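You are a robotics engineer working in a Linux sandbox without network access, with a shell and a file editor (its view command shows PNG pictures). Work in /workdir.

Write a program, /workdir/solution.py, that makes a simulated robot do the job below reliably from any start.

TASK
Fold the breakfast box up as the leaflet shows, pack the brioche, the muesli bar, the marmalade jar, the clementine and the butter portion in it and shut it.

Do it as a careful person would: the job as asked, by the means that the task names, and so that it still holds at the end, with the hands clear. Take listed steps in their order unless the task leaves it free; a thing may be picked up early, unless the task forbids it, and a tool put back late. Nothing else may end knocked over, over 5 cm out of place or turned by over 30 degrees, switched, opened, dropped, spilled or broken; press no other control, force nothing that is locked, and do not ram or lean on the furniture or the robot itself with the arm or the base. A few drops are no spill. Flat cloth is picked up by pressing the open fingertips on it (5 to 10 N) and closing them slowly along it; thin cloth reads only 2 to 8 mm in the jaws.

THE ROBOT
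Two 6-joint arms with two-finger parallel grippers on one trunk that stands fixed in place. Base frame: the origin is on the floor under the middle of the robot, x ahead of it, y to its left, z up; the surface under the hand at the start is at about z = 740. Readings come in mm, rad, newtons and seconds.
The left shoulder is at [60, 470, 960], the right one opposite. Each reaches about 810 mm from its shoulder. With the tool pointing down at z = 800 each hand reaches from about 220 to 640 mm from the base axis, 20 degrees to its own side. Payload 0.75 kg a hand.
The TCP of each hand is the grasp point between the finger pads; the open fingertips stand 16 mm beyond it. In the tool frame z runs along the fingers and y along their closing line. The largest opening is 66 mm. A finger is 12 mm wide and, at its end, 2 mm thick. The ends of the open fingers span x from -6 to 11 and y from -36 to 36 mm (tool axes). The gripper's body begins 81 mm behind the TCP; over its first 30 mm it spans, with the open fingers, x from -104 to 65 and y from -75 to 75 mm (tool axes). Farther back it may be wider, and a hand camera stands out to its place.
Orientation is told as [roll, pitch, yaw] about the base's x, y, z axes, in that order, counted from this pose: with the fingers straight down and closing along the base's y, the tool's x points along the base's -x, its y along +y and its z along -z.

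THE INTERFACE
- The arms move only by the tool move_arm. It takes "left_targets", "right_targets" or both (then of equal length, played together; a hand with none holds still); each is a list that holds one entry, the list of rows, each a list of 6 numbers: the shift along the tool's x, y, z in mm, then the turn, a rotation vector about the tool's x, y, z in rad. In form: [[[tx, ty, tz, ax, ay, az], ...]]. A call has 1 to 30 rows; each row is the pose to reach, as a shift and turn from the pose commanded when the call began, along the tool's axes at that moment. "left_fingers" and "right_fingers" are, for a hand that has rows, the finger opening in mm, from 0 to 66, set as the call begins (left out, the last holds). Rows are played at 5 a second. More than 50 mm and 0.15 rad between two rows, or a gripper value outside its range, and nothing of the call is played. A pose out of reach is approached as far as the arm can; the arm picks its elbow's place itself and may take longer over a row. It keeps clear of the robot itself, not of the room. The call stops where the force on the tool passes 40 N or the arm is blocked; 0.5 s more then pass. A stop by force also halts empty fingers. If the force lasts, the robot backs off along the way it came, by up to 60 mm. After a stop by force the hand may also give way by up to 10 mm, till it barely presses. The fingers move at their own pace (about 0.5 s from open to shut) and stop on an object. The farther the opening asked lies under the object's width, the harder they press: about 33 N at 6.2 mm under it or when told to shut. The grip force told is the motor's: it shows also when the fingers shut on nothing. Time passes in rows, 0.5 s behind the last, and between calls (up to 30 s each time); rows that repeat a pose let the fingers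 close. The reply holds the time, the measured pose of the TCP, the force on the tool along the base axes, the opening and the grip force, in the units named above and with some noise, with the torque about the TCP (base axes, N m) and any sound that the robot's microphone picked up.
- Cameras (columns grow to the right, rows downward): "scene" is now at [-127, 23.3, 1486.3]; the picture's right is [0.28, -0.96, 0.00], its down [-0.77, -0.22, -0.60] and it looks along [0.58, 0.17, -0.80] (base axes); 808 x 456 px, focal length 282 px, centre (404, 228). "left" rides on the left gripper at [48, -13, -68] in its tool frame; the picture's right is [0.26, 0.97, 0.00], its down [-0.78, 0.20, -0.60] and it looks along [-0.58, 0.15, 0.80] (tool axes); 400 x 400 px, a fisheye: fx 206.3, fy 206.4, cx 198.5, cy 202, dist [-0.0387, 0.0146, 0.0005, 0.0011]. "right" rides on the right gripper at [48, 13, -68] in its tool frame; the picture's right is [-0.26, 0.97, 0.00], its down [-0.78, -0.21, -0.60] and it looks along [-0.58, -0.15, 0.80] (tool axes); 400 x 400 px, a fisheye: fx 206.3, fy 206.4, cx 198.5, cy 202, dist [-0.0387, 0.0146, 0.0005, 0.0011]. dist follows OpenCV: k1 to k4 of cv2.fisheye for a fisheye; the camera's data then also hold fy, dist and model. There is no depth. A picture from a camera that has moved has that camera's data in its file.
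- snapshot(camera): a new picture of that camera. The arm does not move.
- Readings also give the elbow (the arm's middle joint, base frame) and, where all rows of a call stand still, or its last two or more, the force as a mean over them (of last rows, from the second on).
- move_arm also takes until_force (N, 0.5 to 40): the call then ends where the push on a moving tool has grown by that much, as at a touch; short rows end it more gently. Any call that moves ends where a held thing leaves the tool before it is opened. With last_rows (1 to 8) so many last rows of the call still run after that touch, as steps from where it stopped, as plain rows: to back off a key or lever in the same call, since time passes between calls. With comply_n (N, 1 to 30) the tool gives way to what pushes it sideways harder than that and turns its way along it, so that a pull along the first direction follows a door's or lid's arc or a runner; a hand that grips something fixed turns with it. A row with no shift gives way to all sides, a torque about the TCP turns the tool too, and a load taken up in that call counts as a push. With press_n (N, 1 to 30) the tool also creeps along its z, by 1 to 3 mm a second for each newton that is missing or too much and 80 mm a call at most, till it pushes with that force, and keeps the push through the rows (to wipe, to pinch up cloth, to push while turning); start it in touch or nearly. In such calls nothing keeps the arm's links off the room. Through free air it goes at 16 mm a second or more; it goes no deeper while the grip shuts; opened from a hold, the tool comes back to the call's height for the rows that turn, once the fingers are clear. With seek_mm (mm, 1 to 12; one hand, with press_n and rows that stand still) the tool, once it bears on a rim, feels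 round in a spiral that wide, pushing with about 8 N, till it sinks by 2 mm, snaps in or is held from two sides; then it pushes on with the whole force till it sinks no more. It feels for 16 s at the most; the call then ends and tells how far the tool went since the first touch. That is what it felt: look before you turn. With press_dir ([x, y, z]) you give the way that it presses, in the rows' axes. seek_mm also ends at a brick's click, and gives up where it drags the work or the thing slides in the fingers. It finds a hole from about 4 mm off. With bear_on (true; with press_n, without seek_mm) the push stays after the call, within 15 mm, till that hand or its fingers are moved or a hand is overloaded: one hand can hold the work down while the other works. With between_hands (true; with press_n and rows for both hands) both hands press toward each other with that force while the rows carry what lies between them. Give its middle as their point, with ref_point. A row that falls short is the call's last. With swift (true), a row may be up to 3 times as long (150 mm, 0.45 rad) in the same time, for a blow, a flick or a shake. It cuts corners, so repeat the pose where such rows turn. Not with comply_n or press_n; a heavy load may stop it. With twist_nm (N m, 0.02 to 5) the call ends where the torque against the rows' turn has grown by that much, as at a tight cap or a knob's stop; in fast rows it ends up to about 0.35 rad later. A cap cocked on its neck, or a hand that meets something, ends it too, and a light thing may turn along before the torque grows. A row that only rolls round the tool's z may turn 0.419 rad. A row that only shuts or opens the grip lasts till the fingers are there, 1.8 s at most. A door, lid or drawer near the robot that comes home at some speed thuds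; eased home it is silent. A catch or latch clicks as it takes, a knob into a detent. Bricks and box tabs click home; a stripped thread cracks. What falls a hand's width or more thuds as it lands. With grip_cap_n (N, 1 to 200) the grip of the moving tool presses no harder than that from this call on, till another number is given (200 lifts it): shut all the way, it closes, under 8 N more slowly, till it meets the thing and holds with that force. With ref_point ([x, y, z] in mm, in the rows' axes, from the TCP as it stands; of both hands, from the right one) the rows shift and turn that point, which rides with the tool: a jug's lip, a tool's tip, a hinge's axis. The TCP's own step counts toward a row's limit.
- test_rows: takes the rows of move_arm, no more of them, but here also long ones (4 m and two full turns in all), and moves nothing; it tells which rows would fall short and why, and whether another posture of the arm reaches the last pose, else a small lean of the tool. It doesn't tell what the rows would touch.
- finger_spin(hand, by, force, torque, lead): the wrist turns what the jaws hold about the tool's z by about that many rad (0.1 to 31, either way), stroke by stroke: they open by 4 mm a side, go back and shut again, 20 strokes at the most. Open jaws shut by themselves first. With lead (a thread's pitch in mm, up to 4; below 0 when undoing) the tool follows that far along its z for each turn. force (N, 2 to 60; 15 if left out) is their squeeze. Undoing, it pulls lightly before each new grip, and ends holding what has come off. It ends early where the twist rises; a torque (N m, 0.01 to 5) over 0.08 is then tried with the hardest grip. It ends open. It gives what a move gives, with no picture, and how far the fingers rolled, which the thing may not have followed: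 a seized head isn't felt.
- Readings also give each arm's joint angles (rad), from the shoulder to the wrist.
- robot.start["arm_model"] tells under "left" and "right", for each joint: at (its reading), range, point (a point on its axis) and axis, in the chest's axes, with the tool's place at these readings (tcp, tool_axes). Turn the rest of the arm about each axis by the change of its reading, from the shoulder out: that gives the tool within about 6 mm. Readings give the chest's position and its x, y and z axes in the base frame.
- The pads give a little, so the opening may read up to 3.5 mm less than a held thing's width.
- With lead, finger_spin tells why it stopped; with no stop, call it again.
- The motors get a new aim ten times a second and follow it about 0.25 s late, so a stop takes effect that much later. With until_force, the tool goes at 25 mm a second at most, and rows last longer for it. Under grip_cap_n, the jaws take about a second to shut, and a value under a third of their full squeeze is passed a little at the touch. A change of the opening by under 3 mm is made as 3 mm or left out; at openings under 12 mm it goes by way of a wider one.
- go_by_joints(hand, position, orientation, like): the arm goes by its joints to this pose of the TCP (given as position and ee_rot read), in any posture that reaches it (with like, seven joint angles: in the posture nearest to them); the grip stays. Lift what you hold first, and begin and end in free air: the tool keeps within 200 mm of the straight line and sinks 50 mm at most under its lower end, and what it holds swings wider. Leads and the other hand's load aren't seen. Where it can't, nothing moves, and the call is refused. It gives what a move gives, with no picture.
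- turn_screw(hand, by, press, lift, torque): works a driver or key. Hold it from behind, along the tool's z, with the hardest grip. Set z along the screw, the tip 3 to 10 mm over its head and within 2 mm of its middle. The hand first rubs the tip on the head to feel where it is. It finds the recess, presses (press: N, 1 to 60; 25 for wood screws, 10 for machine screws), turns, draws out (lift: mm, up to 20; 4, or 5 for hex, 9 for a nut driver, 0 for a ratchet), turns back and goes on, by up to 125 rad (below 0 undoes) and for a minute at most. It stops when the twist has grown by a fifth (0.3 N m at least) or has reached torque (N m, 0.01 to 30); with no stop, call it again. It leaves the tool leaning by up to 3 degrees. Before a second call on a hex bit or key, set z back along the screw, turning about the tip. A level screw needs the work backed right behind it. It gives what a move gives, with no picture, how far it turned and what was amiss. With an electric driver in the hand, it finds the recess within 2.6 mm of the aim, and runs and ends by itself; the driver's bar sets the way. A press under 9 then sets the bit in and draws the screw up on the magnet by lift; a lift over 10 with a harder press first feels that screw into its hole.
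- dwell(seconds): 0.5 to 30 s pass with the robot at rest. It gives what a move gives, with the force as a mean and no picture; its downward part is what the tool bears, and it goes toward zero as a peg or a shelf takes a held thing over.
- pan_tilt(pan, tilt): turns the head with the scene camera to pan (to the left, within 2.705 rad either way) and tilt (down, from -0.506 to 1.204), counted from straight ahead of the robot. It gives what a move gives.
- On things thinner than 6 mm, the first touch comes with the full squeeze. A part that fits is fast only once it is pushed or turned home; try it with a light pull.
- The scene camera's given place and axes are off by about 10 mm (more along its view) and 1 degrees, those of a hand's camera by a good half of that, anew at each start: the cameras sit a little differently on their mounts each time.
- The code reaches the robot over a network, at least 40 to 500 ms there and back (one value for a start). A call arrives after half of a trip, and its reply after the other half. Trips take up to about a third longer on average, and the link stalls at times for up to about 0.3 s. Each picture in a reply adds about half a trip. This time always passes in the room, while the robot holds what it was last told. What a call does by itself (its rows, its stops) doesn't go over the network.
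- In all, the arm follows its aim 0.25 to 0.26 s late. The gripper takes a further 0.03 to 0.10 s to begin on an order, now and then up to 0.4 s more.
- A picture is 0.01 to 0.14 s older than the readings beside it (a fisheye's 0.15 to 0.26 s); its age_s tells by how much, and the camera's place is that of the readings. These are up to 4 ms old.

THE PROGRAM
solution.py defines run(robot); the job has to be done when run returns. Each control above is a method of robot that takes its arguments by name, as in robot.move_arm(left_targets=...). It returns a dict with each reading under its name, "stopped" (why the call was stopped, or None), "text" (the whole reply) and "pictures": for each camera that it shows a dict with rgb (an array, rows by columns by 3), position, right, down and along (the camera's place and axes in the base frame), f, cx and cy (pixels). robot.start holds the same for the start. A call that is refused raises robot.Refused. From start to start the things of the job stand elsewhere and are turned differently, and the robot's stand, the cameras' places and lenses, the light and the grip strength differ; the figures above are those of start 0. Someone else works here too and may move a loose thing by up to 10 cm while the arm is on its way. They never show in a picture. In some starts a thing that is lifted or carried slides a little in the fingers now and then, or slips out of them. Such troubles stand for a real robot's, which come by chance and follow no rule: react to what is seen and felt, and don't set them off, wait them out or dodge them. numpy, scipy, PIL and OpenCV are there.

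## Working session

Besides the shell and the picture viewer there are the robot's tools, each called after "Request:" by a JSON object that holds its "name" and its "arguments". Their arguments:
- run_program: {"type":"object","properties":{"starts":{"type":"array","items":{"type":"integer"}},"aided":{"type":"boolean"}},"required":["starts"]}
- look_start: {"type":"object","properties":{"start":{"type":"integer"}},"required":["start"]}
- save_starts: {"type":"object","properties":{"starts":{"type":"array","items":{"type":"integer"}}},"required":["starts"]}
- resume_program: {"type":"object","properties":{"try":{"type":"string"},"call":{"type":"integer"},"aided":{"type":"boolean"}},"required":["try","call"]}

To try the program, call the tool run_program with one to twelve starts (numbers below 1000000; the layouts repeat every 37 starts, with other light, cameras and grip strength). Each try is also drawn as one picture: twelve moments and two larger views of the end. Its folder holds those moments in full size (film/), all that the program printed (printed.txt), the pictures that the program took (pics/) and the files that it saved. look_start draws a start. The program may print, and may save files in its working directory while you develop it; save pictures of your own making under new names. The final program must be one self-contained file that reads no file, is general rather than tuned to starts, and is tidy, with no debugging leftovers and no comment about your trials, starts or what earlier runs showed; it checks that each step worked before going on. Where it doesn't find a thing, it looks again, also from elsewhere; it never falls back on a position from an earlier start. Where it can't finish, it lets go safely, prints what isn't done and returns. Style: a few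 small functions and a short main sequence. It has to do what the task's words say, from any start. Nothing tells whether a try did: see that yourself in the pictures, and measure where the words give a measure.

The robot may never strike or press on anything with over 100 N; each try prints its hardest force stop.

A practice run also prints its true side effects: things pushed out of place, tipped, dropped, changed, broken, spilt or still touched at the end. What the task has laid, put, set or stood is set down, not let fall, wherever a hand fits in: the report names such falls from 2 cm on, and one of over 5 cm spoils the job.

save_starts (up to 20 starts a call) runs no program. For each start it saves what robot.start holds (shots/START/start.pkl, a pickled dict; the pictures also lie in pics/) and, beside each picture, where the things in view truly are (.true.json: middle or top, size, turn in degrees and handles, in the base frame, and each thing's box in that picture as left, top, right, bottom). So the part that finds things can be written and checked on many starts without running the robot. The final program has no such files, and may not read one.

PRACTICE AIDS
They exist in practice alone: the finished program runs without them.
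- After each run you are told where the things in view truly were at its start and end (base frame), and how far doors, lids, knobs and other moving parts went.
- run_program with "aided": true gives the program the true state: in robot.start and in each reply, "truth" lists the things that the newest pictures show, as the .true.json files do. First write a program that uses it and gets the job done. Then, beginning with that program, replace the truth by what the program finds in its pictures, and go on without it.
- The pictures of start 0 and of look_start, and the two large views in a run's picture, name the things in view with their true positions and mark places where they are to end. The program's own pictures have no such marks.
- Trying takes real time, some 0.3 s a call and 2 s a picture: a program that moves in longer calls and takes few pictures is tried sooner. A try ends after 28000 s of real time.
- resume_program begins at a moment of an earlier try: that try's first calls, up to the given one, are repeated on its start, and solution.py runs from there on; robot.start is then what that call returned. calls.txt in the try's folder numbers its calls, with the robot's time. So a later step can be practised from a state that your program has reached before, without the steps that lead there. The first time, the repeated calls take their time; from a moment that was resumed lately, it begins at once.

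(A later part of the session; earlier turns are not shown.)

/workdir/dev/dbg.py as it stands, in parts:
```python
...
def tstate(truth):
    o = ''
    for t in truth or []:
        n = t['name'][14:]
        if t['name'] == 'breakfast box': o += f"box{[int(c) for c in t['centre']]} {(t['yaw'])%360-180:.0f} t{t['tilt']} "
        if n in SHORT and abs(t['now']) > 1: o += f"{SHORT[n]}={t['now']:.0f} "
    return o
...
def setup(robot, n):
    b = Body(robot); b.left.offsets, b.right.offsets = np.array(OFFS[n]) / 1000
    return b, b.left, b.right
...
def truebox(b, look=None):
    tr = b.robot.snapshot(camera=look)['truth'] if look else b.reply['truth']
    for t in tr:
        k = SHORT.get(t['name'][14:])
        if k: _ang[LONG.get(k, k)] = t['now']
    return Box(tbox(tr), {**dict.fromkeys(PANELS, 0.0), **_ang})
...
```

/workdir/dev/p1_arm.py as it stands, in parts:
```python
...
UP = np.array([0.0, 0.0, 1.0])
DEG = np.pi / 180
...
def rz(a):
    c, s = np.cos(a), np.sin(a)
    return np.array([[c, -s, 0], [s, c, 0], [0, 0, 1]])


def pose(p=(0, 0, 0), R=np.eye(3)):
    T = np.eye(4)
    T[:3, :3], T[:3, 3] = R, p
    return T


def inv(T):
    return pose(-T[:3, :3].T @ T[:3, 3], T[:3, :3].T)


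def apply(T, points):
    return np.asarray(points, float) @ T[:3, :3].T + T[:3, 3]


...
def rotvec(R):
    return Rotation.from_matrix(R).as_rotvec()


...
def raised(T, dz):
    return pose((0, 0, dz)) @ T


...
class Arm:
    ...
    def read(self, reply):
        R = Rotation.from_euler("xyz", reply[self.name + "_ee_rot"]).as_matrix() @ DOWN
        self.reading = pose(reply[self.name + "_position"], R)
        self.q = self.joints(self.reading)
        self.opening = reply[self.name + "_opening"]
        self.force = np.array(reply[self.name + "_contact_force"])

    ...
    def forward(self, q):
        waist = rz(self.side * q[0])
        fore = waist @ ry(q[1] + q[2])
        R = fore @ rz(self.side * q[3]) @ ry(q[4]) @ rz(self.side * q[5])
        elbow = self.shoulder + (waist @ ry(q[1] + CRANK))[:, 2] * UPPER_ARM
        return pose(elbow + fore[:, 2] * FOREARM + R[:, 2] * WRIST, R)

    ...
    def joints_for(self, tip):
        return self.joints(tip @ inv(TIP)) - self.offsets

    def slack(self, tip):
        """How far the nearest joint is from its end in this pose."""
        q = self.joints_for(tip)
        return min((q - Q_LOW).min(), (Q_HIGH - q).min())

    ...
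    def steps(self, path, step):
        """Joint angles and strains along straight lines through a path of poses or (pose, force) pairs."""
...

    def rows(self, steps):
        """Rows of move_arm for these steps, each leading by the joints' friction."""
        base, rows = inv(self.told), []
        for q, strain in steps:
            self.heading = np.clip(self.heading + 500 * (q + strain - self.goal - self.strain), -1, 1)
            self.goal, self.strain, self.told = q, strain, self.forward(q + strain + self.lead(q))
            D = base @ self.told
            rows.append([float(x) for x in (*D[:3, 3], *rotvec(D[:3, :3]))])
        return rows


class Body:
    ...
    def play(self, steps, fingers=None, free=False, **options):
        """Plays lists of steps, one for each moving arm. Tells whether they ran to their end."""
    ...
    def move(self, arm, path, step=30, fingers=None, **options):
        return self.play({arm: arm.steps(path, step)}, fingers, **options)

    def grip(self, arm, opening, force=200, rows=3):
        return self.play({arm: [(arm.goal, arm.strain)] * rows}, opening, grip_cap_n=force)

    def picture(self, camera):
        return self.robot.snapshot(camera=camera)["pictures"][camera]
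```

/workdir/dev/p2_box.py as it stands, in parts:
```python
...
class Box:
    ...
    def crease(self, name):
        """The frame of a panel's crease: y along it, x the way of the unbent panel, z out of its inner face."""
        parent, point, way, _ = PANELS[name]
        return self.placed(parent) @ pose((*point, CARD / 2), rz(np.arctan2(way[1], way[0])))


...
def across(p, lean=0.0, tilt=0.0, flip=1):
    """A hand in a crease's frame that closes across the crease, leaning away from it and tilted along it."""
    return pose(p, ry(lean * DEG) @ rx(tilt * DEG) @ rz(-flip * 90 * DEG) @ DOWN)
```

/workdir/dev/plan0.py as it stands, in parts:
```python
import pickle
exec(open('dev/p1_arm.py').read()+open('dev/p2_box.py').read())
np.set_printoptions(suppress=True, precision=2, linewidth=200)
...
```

```bash
cd /workdir && python - <<'EOF'
s=open('dev/p1_arm.py').read()
s=s.replace('''    def rows(self, steps):''','''    def swing(self, T):
        """Steps that turn all joints evenly from the present aim to a pose."""
        qs = np.linspace(self.goal, self.joints_for(T), 21)
        poses = [self.forward(q) for q in qs]
        hops = [inv(A) @ B for A, B in zip(poses, poses[1:])]
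        pace = max(max(np.linalg.norm(D[:3, 3]) / 36, np.linalg.norm(rotvec(D[:3, :3])) / 0.115) for D in hops)
        return [(q, np.zeros(6)) for q in np.linspace(qs[0], qs[-1], 2 + int(20 * pace))[1:]]

    def easiest(self, choices, path):
        """The choice whose path keeps the joints farthest from their ends."""
        return max(choices, key=lambda c: min(self.slack(T) for T in path(c)))

    def rows(self, steps):''')
s=s.replace('''    def grip(self''','''    def swing(self, arm, T, fingers=None):
        return self.play({arm: arm.swing(T)}, fingers, free=True)

    def grip(self''')
open('dev/p1_arm.py','w').write(s)
EOF
cat > dev/e26.py <<'EOF'
def run(robot):
    b, L, R = setup(robot, 26)
    b.play({R: R.steps([raised(R.tip, -30)], 30), L: L.steps([raised(L.tip, -30)], 30)}, free=True)
    name, s = 'near', -1
    box = truebox(b, 'scene'); H = box.crease(name); y, f = 106 * s, -s
    F = box.crease('front'); T = F @ across((45, -30, 1), 40, 0, 1); print(L.slack(T))
    b.swing(L, raised(T, 120), 0); b.move(L, [raised(T, 15)], free=True)
    b.move(R, [H @ across((28, y, 80), 4, 0, f)], fingers=66, free=True); b.picture('right')
    for k, (lean, tilt, yaw, cap, P) in enumerate(((1.5, 0, 0, 12, 9), (1.5, 10, 0, 12, 9), (1.5, 10, 3, 12, 9), (1.5, 10, -3, 12, 9), (1.5, 10, 0, 7.9, 7), (1.5, 0, 0, 7.9, 7), (2.3, 10, 0, 12, 9), (0.9, 10, 0, 12, 9), (1.5, 10, 0, 12, 5))):
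        H = truebox(b).crease(name)
        def at(x, z, lean, yw=0): return H @ pose((x, y, z), rz((yaw + yw) * DEG)) @ across((0, 0, 0), lean, -tilt, f)
        def st(): return '%.1f/%.0f %s' % (R.opening, b.reply['right_finger_force'], apply(inv(H) @ R.tip, [(0, -27 * f, 0), (0, 27 * f, 0)])[:, 2])
        b.move(R, [at(28, 12, lean)], free=True, fingers=66, grip_cap_n=200)
        b.move(R, [at(28, 1, lean), (at(28, 1, lean), -P * UP)], step=4); o = [st()]
        b.move(R, [(at(29, 1, lean), -P * UP)] * 7, fingers=47, grip_cap_n=cap); o += [st()]
        b.move(R, [(at(29, 0.5, lean, w), -(P + 2) * UP) for w in (3, -3, 0)], step=4); o += [st()]
        b.grip(R, 45, 18, rows=1); o += [st()]
        T = truebox(b).crease('front') @ across((45, -30, 1), 40, 0, 1); b.move(L, [raised(T, 15), T, (T, -13 * UP)], step=8)
        b.grip(R, 55, rows=1); b.move(R, [at(28, 25, 4)], step=6)
        print(lean, tilt, yaw, cap, P, *o, tstate(b.reply['truth']), sep=' | '); b.move(L, [raised(T, 15)], step=8)
EOF
./mk dev/e26.py
```

```text
(no output)
```

Request:
{"name": "resume_program", "arguments": {"try": "023_start26", "call": 28, "aided": true}}

```text
start 26: the program ran to its end; ended at 189 s after 87 calls; force stops 0; side effects: bb box front is still touched; bb box right front ear is still touched; picture: runs/038_start26/film.png
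truly, at the start (base frame, mm): breakfast box middle [423.0, -117.0, 741.0], turned 168.0 degrees; brioche middle [413.0, 219.0, 757.0], turned -7.0 degrees; breakfast box inside top [422.0, -119.0, 743.0], turned 168.0 degrees; muesli bar middle [411.0, 337.0, 749.0], turned 127.0 degrees; marmalade jar middle [664.0, 177.0, 760.0], turned 74.0 degrees; clementine middle [554.0, 393.0, 759.0], turned 70.0 degrees; butter portion middle [271.0, 197.0, 748.0], turned 11.0 degrees; breakfast box right side middle [295.0, -90.0, 741.0], turned to 0.0 degrees (shut 90.0, open 0.0); breakfast box right front ear middle [320.0, 30.0, 741.0], turned to -0.0 degrees (shut 90.0, open 0.0); breakfast box right back ear middle [270.0, -210.0, 741.0], turned to 0.0 degrees (shut 90.0, open 0.0); breakfast box front wall middle [449.0, 6.0, 741.0], turned to -0.0 degrees (shut 90.0, open 0.0); breakfast box wall top middle [455.0, 38.0, 741.0], turned to -0.0 degrees (shut 90.0, open 0.0); breakfast box back wall middle [397.0, -240.0, 741.0], turned to -0.0 degrees (shut 90.0, open 0.0); breakfast box inner wall middle [462.0, 69.0, 741.0], turned to -0.0 degrees (shut 90.0, open 0.0); breakfast box right lid wing middle [254.0, -337.0, 741.0], turned to 0.0 degrees (shut 90.0, open 0.0); breakfast box left side middle [551.0, -144.0, 741.0], turned to 0.0 degrees (shut 90.0, open 0.0)
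truly, at the end (base frame, mm): breakfast box middle [433.0, -259.0, 759.0], turned 168.0 degrees; brioche middle [413.0, 219.0, 757.0], turned -7.0 degrees; breakfast box inside top [433.0, -261.0, 761.0], turned 168.0 degrees; muesli bar middle [411.0, 337.0, 749.0], turned 127.0 degrees; marmalade jar middle [664.0, 177.0, 760.0], turned 74.0 degrees; clementine middle [554.0, 393.0, 759.0], turned 70.0 degrees; butter portion middle [271.0, 197.0, 748.0], turned 11.0 degrees; breakfast box right front ear middle [330.0, -113.0, 771.0], turned to 0.4 degrees (shut 90.0, open 0.0); breakfast box wall top middle [465.0, -104.0, 768.0], turned to 0.2 degrees (shut 90.0, open 0.0); breakfast box inner wall middle [472.0, -73.0, 769.0], turned to 0.1 degrees (shut 90.0, open 0.0); breakfast box front wall middle [459.0, -136.0, 766.0], turned to -0.1 degrees (shut 90.0, open 0.0); breakfast box right side middle [306.0, -233.0, 764.0], turned to 0.7 degrees (shut 90.0, open 0.0); breakfast box left front ear middle [586.0, -165.0, 761.0], turned to 0.0 degrees (shut 90.0, open 0.0); breakfast box left side middle [561.0, -285.0, 754.0], turned to -0.0 degrees (shut 90.0, open 0.0); breakfast box right back ear middle [281.0, -353.0, 758.0], turned to 1.3 degrees (shut 90.0, open 0.0); breakfast box back wall middle [408.0, -382.0, 753.0], turned to 0.6 degrees (shut 90.0, open 0.0)
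truly, parts that move: breakfast box right side turns from 90 (shut) to 0 (open) degrees: 0 at the start, -0.2 to 1 on the way, 0.7 at the end; breakfast box right front ear turns from 90 (shut) to 0 (open) degrees: -0 at the start, -2.8 to 4.4 on the way, 0.4 at the end; breakfast box right back ear turns from 90 (shut) to 0 (open) degrees: 0 at the start, 0 to 1.3 on the way, 1.3 at the end; breakfast box front wall turns from 90 (shut) to 0 (open) degrees: -0 at the start, -0.4 to 0.2 on the way, -0.1 at the end; breakfast box wall top turns from 90 (shut) to 0 (open) degrees: -0 at the start, -0 to 0.2 on the way, 0.2 at the end; breakfast box back wall turns from 90 (shut) to 0 (open) degrees: -0 at the start, -0.1 to 1.6 on the way, 0.6 at the end; breakfast box inner wall turns from 90 (shut) to 0 (open) degrees: -0 at the start, -0 to 0.1 on the way, 0.1 at the end; breakfast box right lid wing turns from 90 (shut) to 0 (open) degrees: 0 at the start, 0 to 0 on the way, 0 at the end
65.9/0 [2.1 0.4] | 55.8/10 [2.3 0.5] | 51.8/10 [ 0.5 -0.7] | 51.8/17 [ 0.1 -0.9] | box[424, -258, 758] -9 t4 
  !! left hand out of reach, approached as far as the arm can: row 1 (row 1: joint 2 at its end (1 is at the shoulder); short by 6.0 mm and 0.0 rad)
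  !! left hand out of reach, approached as far as the arm can: row 1 (row 1: joint 2 at its end (1 is at the shoulder); short by 6.0 mm and 0.0 rad)
1.5 | 10 | 0 | 7.9 | 7 | 65.5/0 [ 0.5 -0.7] | 52.2/7 [-0.1 -0.8] | 51.8/7 [-0.1 -0.8] | 51.5/16 [-0.2 -0.9] | box[425, -260, 758] -9 t3 nearFE=-2 
  !! left hand out of reach, approached as far as the arm can: row 1 (row 1: joint 2 at its end (1 is at the shoulder); short by 6.0 mm and 0.0 rad)
  !! left hand out of reach, approached as far as the arm can: row 1 (row 1: joint 2 at its end (1 is at the shoulder); short by 5.0 mm and 0.0 rad)
1.5 | 0 | 0 | 7.9 | 7 | 65.5/0 [-0.3 -1.7] | 51.8/6 [-0.5 -1.8] | 51.8/7 [-0.8 -1.8] | 51.5/16 [-0.7 -1.9] | box[429, -259, 759] -9 t3 
  !! left hand out of reach, approached as far as the arm can: row 1 (row 1: joint 2 at its end (1 is at the shoulder); short by 7.0 mm and 0.0 rad)
  !! left hand out of reach, approached as far as the arm can: row 1 (row 1: joint 2 at its end (1 is at the shoulder); short by 7.0 mm and 0.0 rad)
2.3 | 10 | 0 | 12 | 9 | 65.2/0 [ 0.8 -0.6] | 51.8/10 [ 0.5 -0.8] | 51.8/10 [ 0.5 -0.9] | 51.5/17 [ 0.3 -0.9] | box[431, -258, 759] -10 t4 nearFE=2 nearBE=1 back=1 
  !! left hand out of reach, approached as far as the arm can: row 1 (row 1: joint 2 at its end (1 is at the shoulder); short by 5.0 mm and 0.0 rad)
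  !! left hand out of reach, approached as far as the arm can: row 1 (row 1: joint 2 at its end (1 is at the shoulder); short by 6.0 mm and 0.017 rad)
0.9 | 10 | 0 | 12 | 9 | 65.5/0 [-0.4 -0.8] | 51.8/10 [-0.3 -0.7] | 51.8/10 [-0.5 -0.7] | 51.5/17 [-0.5 -0.7] | box[433, -260, 759] -11 t3 nearBE=1 
  !! left hand out of reach, approached as far as the arm can: row 1 (row 1: joint 2 at its end (1 is at the shoulder); short by 8.0 mm and 0.017 rad)
  !! left hand out of reach, approached as far as the arm can: row 1 (row 1: joint 2 at its end (1 is at the shoulder); short by 6.0 mm and 0.017 rad)
1.5 | 10 | 0 | 12 | 5 | 65.2/0 [ 0.3 -0.8] | 51.8/10 [-0.3 -1. ] | 51.8/10 [ 0.2 -0.5] | 51.5/17 [ 0.1 -0.5] | box[434, -259, 759] -12 t4 nearBE=1 
  !! left hand out of reach, approached as far as the arm can: row 1 (row 1: joint 2 at its end (1 is at the shoulder); short by 7.0 mm and 0.017 rad)
```

```bash
cd /workdir && cat mk && cat dev/p1_arm.py && cat dev/p2_box.py && cat dev/dbg.py
```

```text
#!/bin/sh
cd /workdir; cat dev/p1_arm.py dev/p2_box.py dev/dbg.py "$@" > solution.py
import cv2
import numpy as np
from scipy.optimize import least_squares
from scipy.spatial.transform import Rotation

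# ---------------------------------------------------------------- geometry (mm, rad)

UP = np.array([0.0, 0.0, 1.0])
DEG = np.pi / 180


class Trouble(Exception):
    """A step that cannot be completed."""


def unit(v):
    v = np.asarray(v, float)
    return v / (np.linalg.norm(v, axis=-1, keepdims=True) + 1e-12)


def rx(a):
    c, s = np.cos(a), np.sin(a)
    return np.array([[1, 0, 0], [0, c, -s], [0, s, c]])


def ry(a):
    c, s = np.cos(a), np.sin(a)
    return np.array([[c, 0, s], [0, 1, 0], [-s, 0, c]])


def rz(a):
    c, s = np.cos(a), np.sin(a)
    return np.array([[c, -s, 0], [s, c, 0], [0, 0, 1]])


def pose(p=(0, 0, 0), R=np.eye(3)):
    T = np.eye(4)
    T[:3, :3], T[:3, 3] = R, p
    return T


def inv(T):
    return pose(-T[:3, :3].T @ T[:3, 3], T[:3, :3].T)


def apply(T, points):
    return np.asarray(points, float) @ T[:3, :3].T + T[:3, 3]


def turn(point, axis, angle):
    """The rigid motion that turns about a line."""
    R = cv2.Rodrigues(unit(axis) * angle)[0]
    return pose(point - R @ point, R)


def nudge(d):
    """A small rigid motion: a shift, and a turn given as mm at 200 mm."""
    return pose(d[:3], cv2.Rodrigues(np.asarray(d[3:6], float) / 200)[0])


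def rotvec(R):
    return Rotation.from_matrix(R).as_rotvec()


def blend(A, B, t):
    R = A[:3, :3] @ cv2.Rodrigues(rotvec(A[:3, :3].T @ B[:3, :3]) * t)[0]
    return pose(A[:3, 3] + (B[:3, 3] - A[:3, 3]) * t, R)


def raised(T, dz):
    return pose((0, 0, dz)) @ T


# ---------------------------------------------------------------- arms

DOWN = np.diag([-1.0, 1.0, -1.0])
TIP = pose((4, 0, 16))                  # all hand poses are of the point between the fingertips
UPPER_ARM, FOREARM, WRIST, CRANK = 305.9, 300.0, 199.8, 0.196
Q_LOW = np.array([-3.05, -1.81, 0.30, -3.05, 0.12, -3.05])
Q_HIGH = np.array([3.05, 1.2217, 3.10, 3.05, 2.199, 3.05])
STIFFNESS = np.array([64.0, 265.0, 227.0, 70.0, 30.0, 10.0])     # of the joints, N m/rad


class Arm:
    """One arm: its kinematics, its calibration and what it was last told."""

    def __init__(self, name, start):
        self.name, self.side = name, 1 if name == "right" else -1
        self.shoulder = np.array([60.0, -470.0 * self.side, 960.0])
        self.offsets = np.zeros(6)
        self.read(start)
        self.resync()

    def read(self, reply):
        R = Rotation.from_euler("xyz", reply[self.name + "_ee_rot"]).as_matrix() @ DOWN
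        self.reading = pose(reply[self.name + "_position"], R)
        self.q = self.joints(self.reading)
        self.opening = reply[self.name + "_opening"]
        self.force = np.array(reply[self.name + "_contact_force"])

    def resync(self):
        """Takes the measured pose as the commanded one, as the robot does after a stop."""
        self.told, self.goal, self.checks = self.reading, self.q, 0
        self.heading, self.strain = np.zeros(6), np.zeros(6)

    def observe(self):
        """Corrects the record of the commanded pose by where the arm came to rest in free air."""
        self.checks += 1
        self.told = blend(self.told, self.forward(self.q + self.lead(self.goal)), max(0.15, 1 / (self.checks + 0.2)))

    def forward(self, q):
        waist = rz(self.side * q[0])
        fore = waist @ ry(q[1] + q[2])
        R = fore @ rz(self.side * q[3]) @ ry(q[4]) @ rz(self.side * q[5])
        elbow = self.shoulder + (waist @ ry(q[1] + CRANK))[:, 2] * UPPER_ARM
        return pose(elbow + fore[:, 2] * FOREARM + R[:, 2] * WRIST, R)

    def joints(self, T):
        w = T[:3, 3] - T[:3, 2] * WRIST - self.shoulder
        waist = np.arctan2(w[1], w[0])
        bend = np.arccos(np.clip((w @ w - UPPER_ARM ** 2 - FOREARM ** 2) / (2 * UPPER_ARM * FOREARM), -1, 1))
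        lift = np.arctan2(np.hypot(w[0], w[1]), w[2])
        lift -= np.arctan2(FOREARM * np.sin(bend), UPPER_ARM + FOREARM * np.cos(bend))
        M = (rz(waist) @ ry(lift + bend)).T @ T[:3, :3]
        return np.array([self.side * waist, lift - CRANK, bend + CRANK, self.side * np.arctan2(M[1, 2], M[0, 2]),
                         np.arccos(np.clip(M[2, 2], -1, 1)), self.side * np.arctan2(M[2, 1], -M[2, 0])])

    def tip_at(self, q):
        return self.forward(q + self.offsets) @ TIP

    def joints_for(self, tip):
        return self.joints(tip @ inv(TIP)) - self.offsets

    def slack(self, tip):
        """How far the nearest joint is from its end in this pose."""
        q = self.joints_for(tip)
        return min((q - Q_LOW).min(), (Q_HIGH - q).min())

    @property
    def tip(self):
        return self.tip_at(self.q)

    @property
    def aim(self):
        return self.tip_at(self.goal)

    def lead(self, q):
        """How far the joints trail their aim through friction and weight, on their present heading."""
        elbow = UPPER_ARM * np.sin(q[1] + CRANK)
        hand = np.linalg.norm((apply(self.forward(q), (0, 0, -WRIST / 2)) - self.shoulder)[:2])
        load = (elbow + hand) / 1000 - 0.7
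        friction = np.array([1.8, 14 + 14.4 * load, 6.6, 3.4, 3.2, 3.0])
        sag = np.array([0, -7.2 - 21.8 * load, 9.5 - 0.047 * (hand - elbow), 0, 0, 0])
        return (friction * self.heading + sag) / 1000

    def strain_for(self, q, force):
        """How far the soft joints must be aimed beyond q for the fingertips to exert this force."""
        here = self.tip_at(q)[:3, 3]
        return np.array([(self.tip_at(q + d)[:3, 3] - here) @ force for d in np.eye(6) / 1000]) / STIFFNESS

    def steps(self, path, step):
        """Joint angles and strains along straight lines through a path of poses or (pose, force) pairs."""
        out, last, strain = [], self.aim, self.strain
        for point in path:
            T, force = point if isinstance(point, tuple) else (point, np.zeros(3))
            more = self.strain_for(self.joints_for(T), force) - strain
            span = max(np.linalg.norm(T[:3, 3] - last[:3, 3]) / step, np.abs(more).max() / 0.04,
                       np.linalg.norm(rotvec(last[:3, :3].T @ T[:3, :3])) / min(0.1, step / 80))
            n = max(1, int(np.ceil(span)))
            out += [(self.joints_for(blend(last, T, t)), strain + more * t) for t in np.arange(1, n + 1) / n]
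            last, strain = T, strain + more
        return out

    def swing(self, T):
        """Steps that turn all joints evenly from the present aim to a pose."""
        qs = np.linspace(self.goal, self.joints_for(T), 21)
        poses = [self.forward(q) for q in qs]
        hops = [inv(A) @ B for A, B in zip(poses, poses[1:])]
        pace = max(max(np.linalg.norm(D[:3, 3]) / 36, np.linalg.norm(rotvec(D[:3, :3])) / 0.115) for D in hops)
        return [(q, np.zeros(6)) for q in np.linspace(qs[0], qs[-1], 2 + int(20 * pace))[1:]]

    def easiest(self, choices, path):
        """The choice whose path keeps the joints farthest from their ends."""
        return max(choices, key=lambda c: min(self.slack(T) for T in path(c)))

    def rows(self, steps):
        """Rows of move_arm for these steps, each leading by the joints' friction."""
        base, rows = inv(self.told), []
        for q, strain in steps:
            self.heading = np.clip(self.heading + 500 * (q + strain - self.goal - self.strain), -1, 1)
            self.goal, self.strain, self.told = q, strain, self.forward(q + strain + self.lead(q))
            D = base @ self.told
            rows.append([float(x) for x in (*D[:3, 3], *rotvec(D[:3, :3]))])
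        return rows


class Body:
    """The robot: both arms and the cameras."""

    def __init__(self, robot):
        self.robot, self.reply = robot, robot.start
        self.left, self.right = Arm("left", robot.start), Arm("right", robot.start)

    def take(self, reply):
        self.reply = reply
        self.left.read(reply)
        self.right.read(reply)

    def play(self, steps, fingers=None, free=False, **options):
        """Plays lists of steps, one for each moving arm. Tells whether they ran to their end."""
        count = max(len(s) for s in steps.values())
        for first in range(0, count, 30):
            call = dict(options)
            for arm, s in steps.items():
                call[arm.name + "_targets"] = [arm.rows((s + s[-1:] * (count - len(s)))[first:first + 30])]
                if fingers is not None:
                    call[arm.name + "_fingers"] = float(fingers)
            self.take(self.robot.move_arm(**call))
            short = [arm for arm in steps if arm.name + " hand out of reach" in self.reply["text"]]
            if self.reply["stopped"] or short:
                for arm in steps:
                    arm.resync()
                return False
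        if free:
            for arm in steps:
                arm.observe()
        return True

    def move(self, arm, path, step=30, fingers=None, **options):
        return self.play({arm: arm.steps(path, step)}, fingers, **options)

    def swing(self, arm, T, fingers=None):
        return self.play({arm: arm.swing(T)}, fingers, free=True)

    def grip(self, arm, opening, force=200, rows=3):
        return self.play({arm: [(arm.goal, arm.strain)] * rows}, opening, grip_cap_n=force)

    def picture(self, camera):
        return self.robot.snapshot(camera=camera)["pictures"][camera]


# ---------------------------------------------------------------- the box
# Its frame lies on the table under the middle of the floor: y points to the front wall, x to the far side.

TABLE, CARD = 740.0, 3.0


def mirrored(half):
    return half + [(-x, y) for x, y in half[::-1]]


PANELS = {      # name: parent, a point of the crease, the way that the panel runs from it, outline
    "floor": (None, (0, 0), (1, 0), mirrored([(101.5, -96.6), (101.5, 96.6)])),
    "front": ("floor", (0, 96.6), (0, 1), mirrored([(101.5, 96.6), (101.5, 154.6)])),
    "top": ("front", (0, 154.6), (0, 1), mirrored([(98.7, 154.6), (98.7, 161.5)])),
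    "inner": ("top", (0, 161.5), (0, 1), mirrored([(98.7, 161.5), (95.9, 217.7), (73.7, 217.7), (73.7, 220.7),
                                                   (40.5, 220.7), (40.5, 217.7)])),
    "back": ("floor", (0, -96.6), (0, -1), mirrored([(101.5, -154.6), (101.5, -96.6)])),
    "lid": ("back", (0, -154.6), (0, -1), mirrored([(97, -337.6), (97, -154.6)])),
    "flap": ("lid", (0, -337.6), (0, -1), mirrored([(80.5, -387.8), (92.5, -337.6)])),
}
for _side, _x in (("far", 1), ("near", -1)):
    PANELS[_side] = ("floor", (101.5 * _x, 0), (_x, 0),
                     [(x * _x, y) for x, y in ((101.5, -93.2), (159.6, -93.2), (159.6, 93.2), (101.5, 93.2))])
    PANELS[_side + " wing"] = ("lid", (97 * _x, -246), (_x, 0), [(x * _x, y) for x, y in (
        (97, -331.6), (147, -311.7), (147, -216.2), (135, -192.3), (118, -169.7), (97, -159.3))])
    for _end, _y in ((" front ear", 1), (" back ear", -1)):
        PANELS[_side + _end] = (_side, (101.5 * _x, 93.2 * _y), (0, _y), [(x * _x, y * _y) for x, y in (
            (104, 93.2), (157.7, 93.2), (157.7, 133.2), (147.6, 153.3), (104, 153.3))])


class Box:
    """Where the box lies and how far each of its creases is bent, in degrees."""

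    def __init__(self, frame, angles=None):
        self.frame, self.angles = frame, dict(angles or dict.fromkeys(PANELS, 0.0))

    def placed(self, name):
        """The motion that takes a panel from the drawing of the blank to its place."""
        parent, point, way, _ = PANELS[name]
        if parent is None:
            return self.frame
        return self.placed(parent) @ turn(np.array([*point, CARD / 2]), (way[1], -way[0], 0), self.angles[name] * DEG)

    def crease(self, name):
        """The frame of a panel's crease: y along it, x the way of the unbent panel, z out of its inner face."""
        parent, point, way, _ = PANELS[name]
        return self.placed(parent) @ pose((*point, CARD / 2), rz(np.arctan2(way[1], way[0])))


def bent(angle):
    return pose(R=ry(-angle * DEG))


def across(p, lean=0.0, tilt=0.0, flip=1):
    """A hand in a crease's frame that closes across the crease, leaning away from it and tilted along it."""
    return pose(p, ry(lean * DEG) @ rx(tilt * DEG) @ rz(-flip * 90 * DEG) @ DOWN)

# ---- debugging aids
import pickle, json
np.set_printoptions(suppress=True, precision=1, linewidth=200)
SHORT = {'left side':'far','right side':'near','left front ear':'farFE','right front ear':'nearFE','left back ear':'farBE','right back ear':'nearBE','front wall':'front','wall top':'top','inner wall':'inner','back wall':'back','lid':'lid','left lid wing':'farW','right lid wing':'nearW','lid flap':'flap'}
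def tbox(truth):
    t = [t for t in truth if t['name'] == 'breakfast box'][0]
    B = pose((t['centre'][0], t['centre'][1], 740), rz((t['yaw'] - 180) * DEG))
    H = {SHORT[x['name'][14:]]: x for x in truth if x['name'][14:] in SHORT}
    P = [((0, 0), t['centre'])] + [(FLAT[k], x['centre']) for k, x in H.items() if k in FLAT and x['centre'][2] < 746]
    if len(P) > 2:
        f = lambda d: np.r_[np.concatenate([(apply(B @ pose((d[0], d[1], 0), rz(d[2] * DEG)), (*p, 0)) - c)[:2] for p, c in P]), d[2]]
        d = least_squares(f, np.zeros(3), loss='cauchy').x
        B = B @ pose((d[0], d[1], 0), rz(d[2] * DEG))
    return B
FLAT = dict(far=(130.5, 0), near=(-130.5, 0), front=(0, 125.6), back=(0, -125.6), lid=(0, -246.1), flap=(0, -362.7))
def tang(b, k): return ([t['now'] for t in b.reply['truth'] if SHORT.get(t['name'][14:]) == k] + [np.nan])[0]
def tstate(truth):
    o = ''
    for t in truth or []:
        n = t['name'][14:]
        if t['name'] == 'breakfast box': o += f"box{[int(c) for c in t['centre']]} {(t['yaw'])%360-180:.0f} t{t['tilt']} "
        if n in SHORT and abs(t['now']) > 1: o += f"{SHORT[n]}={t['now']:.0f} "
    return o
def say(b, tag, arm, B):
    r = b.reply; x = [l for l in r['text'].split('\n') if not l.startswith(('left_', 'right_', 'chest', 'head', 'time_s', 'left joints', 'right joints', 'stops so'))]
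    print(f"{tag:8s} tip{apply(inv(B), arm.tip[:3, 3])} aim{apply(inv(B), arm.aim[:3, 3])} F{(B[:3,:3].T @ arm.force).round(0)} o{arm.opening} g{r[arm.name + '_finger_force']} | {tstate(r.get('truth'))}", *x)
def felt(a):
    e = a.joints(a.told) - a.q - a.lead(a.goal); w = 1 / np.array([3, 20, 10, 4, 4, 4])
    A = np.array([a.strain_for(a.q, f) for f in np.eye(3)]).T
    return np.linalg.lstsq(A * w[:, None], e * w, rcond=None)[0]
OFFS = {12: ([-33.8, -2.0, -6.0, 65.3, 43.7, -36.2], [-6.7, -14.1, 17.2, 44.0, -31.2, -35.6]), 26: ([11.8,12.7,-10.5,-54.2,12.2,-47.0], [-7.0,1.6,-10.9,19.2,18.9,-8.0])}
def setup(robot, n):
    b = Body(robot); b.left.offsets, b.right.offsets = np.array(OFFS[n]) / 1000
    return b, b.left, b.right
_play = Body.play
def _play2(self, *a, **k):
    ok = _play(self, *a, **k)
    if not ok: print('  !!', *[l[:160] for l in self.reply['text'].split('\n') if 'reach' in l or 'stopped' in l])
    return ok
Body.play = _play2
LONG = dict(farFE='far front ear', nearFE='near front ear', farBE='far back ear', nearBE='near back ear', farW='far wing', nearW='near wing')
_ang = {}
def truebox(b, look=None):
    tr = b.robot.snapshot(camera=look)['truth'] if look else b.reply['truth']
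    for t in tr:
        k = SHORT.get(t['name'][14:])
        if k: _ang[LONG.get(k, k)] = t['now']
    return Box(tbox(tr), {**dict.fromkeys(PANELS, 0.0), **_ang})
def rp(b, tag, arm):
    e = arm.tip[:3, 3] - arm.aim[:3, 3]
    snd = [l for l in b.reply['text'].split('\n') if 'sound' in l or 'click' in l]
    print(tag, f"e{e.round().astype(int)} F{arm.force.round().astype(int)} o{arm.opening:.0f}", tstate(b.reply.get('truth')), *snd)
```

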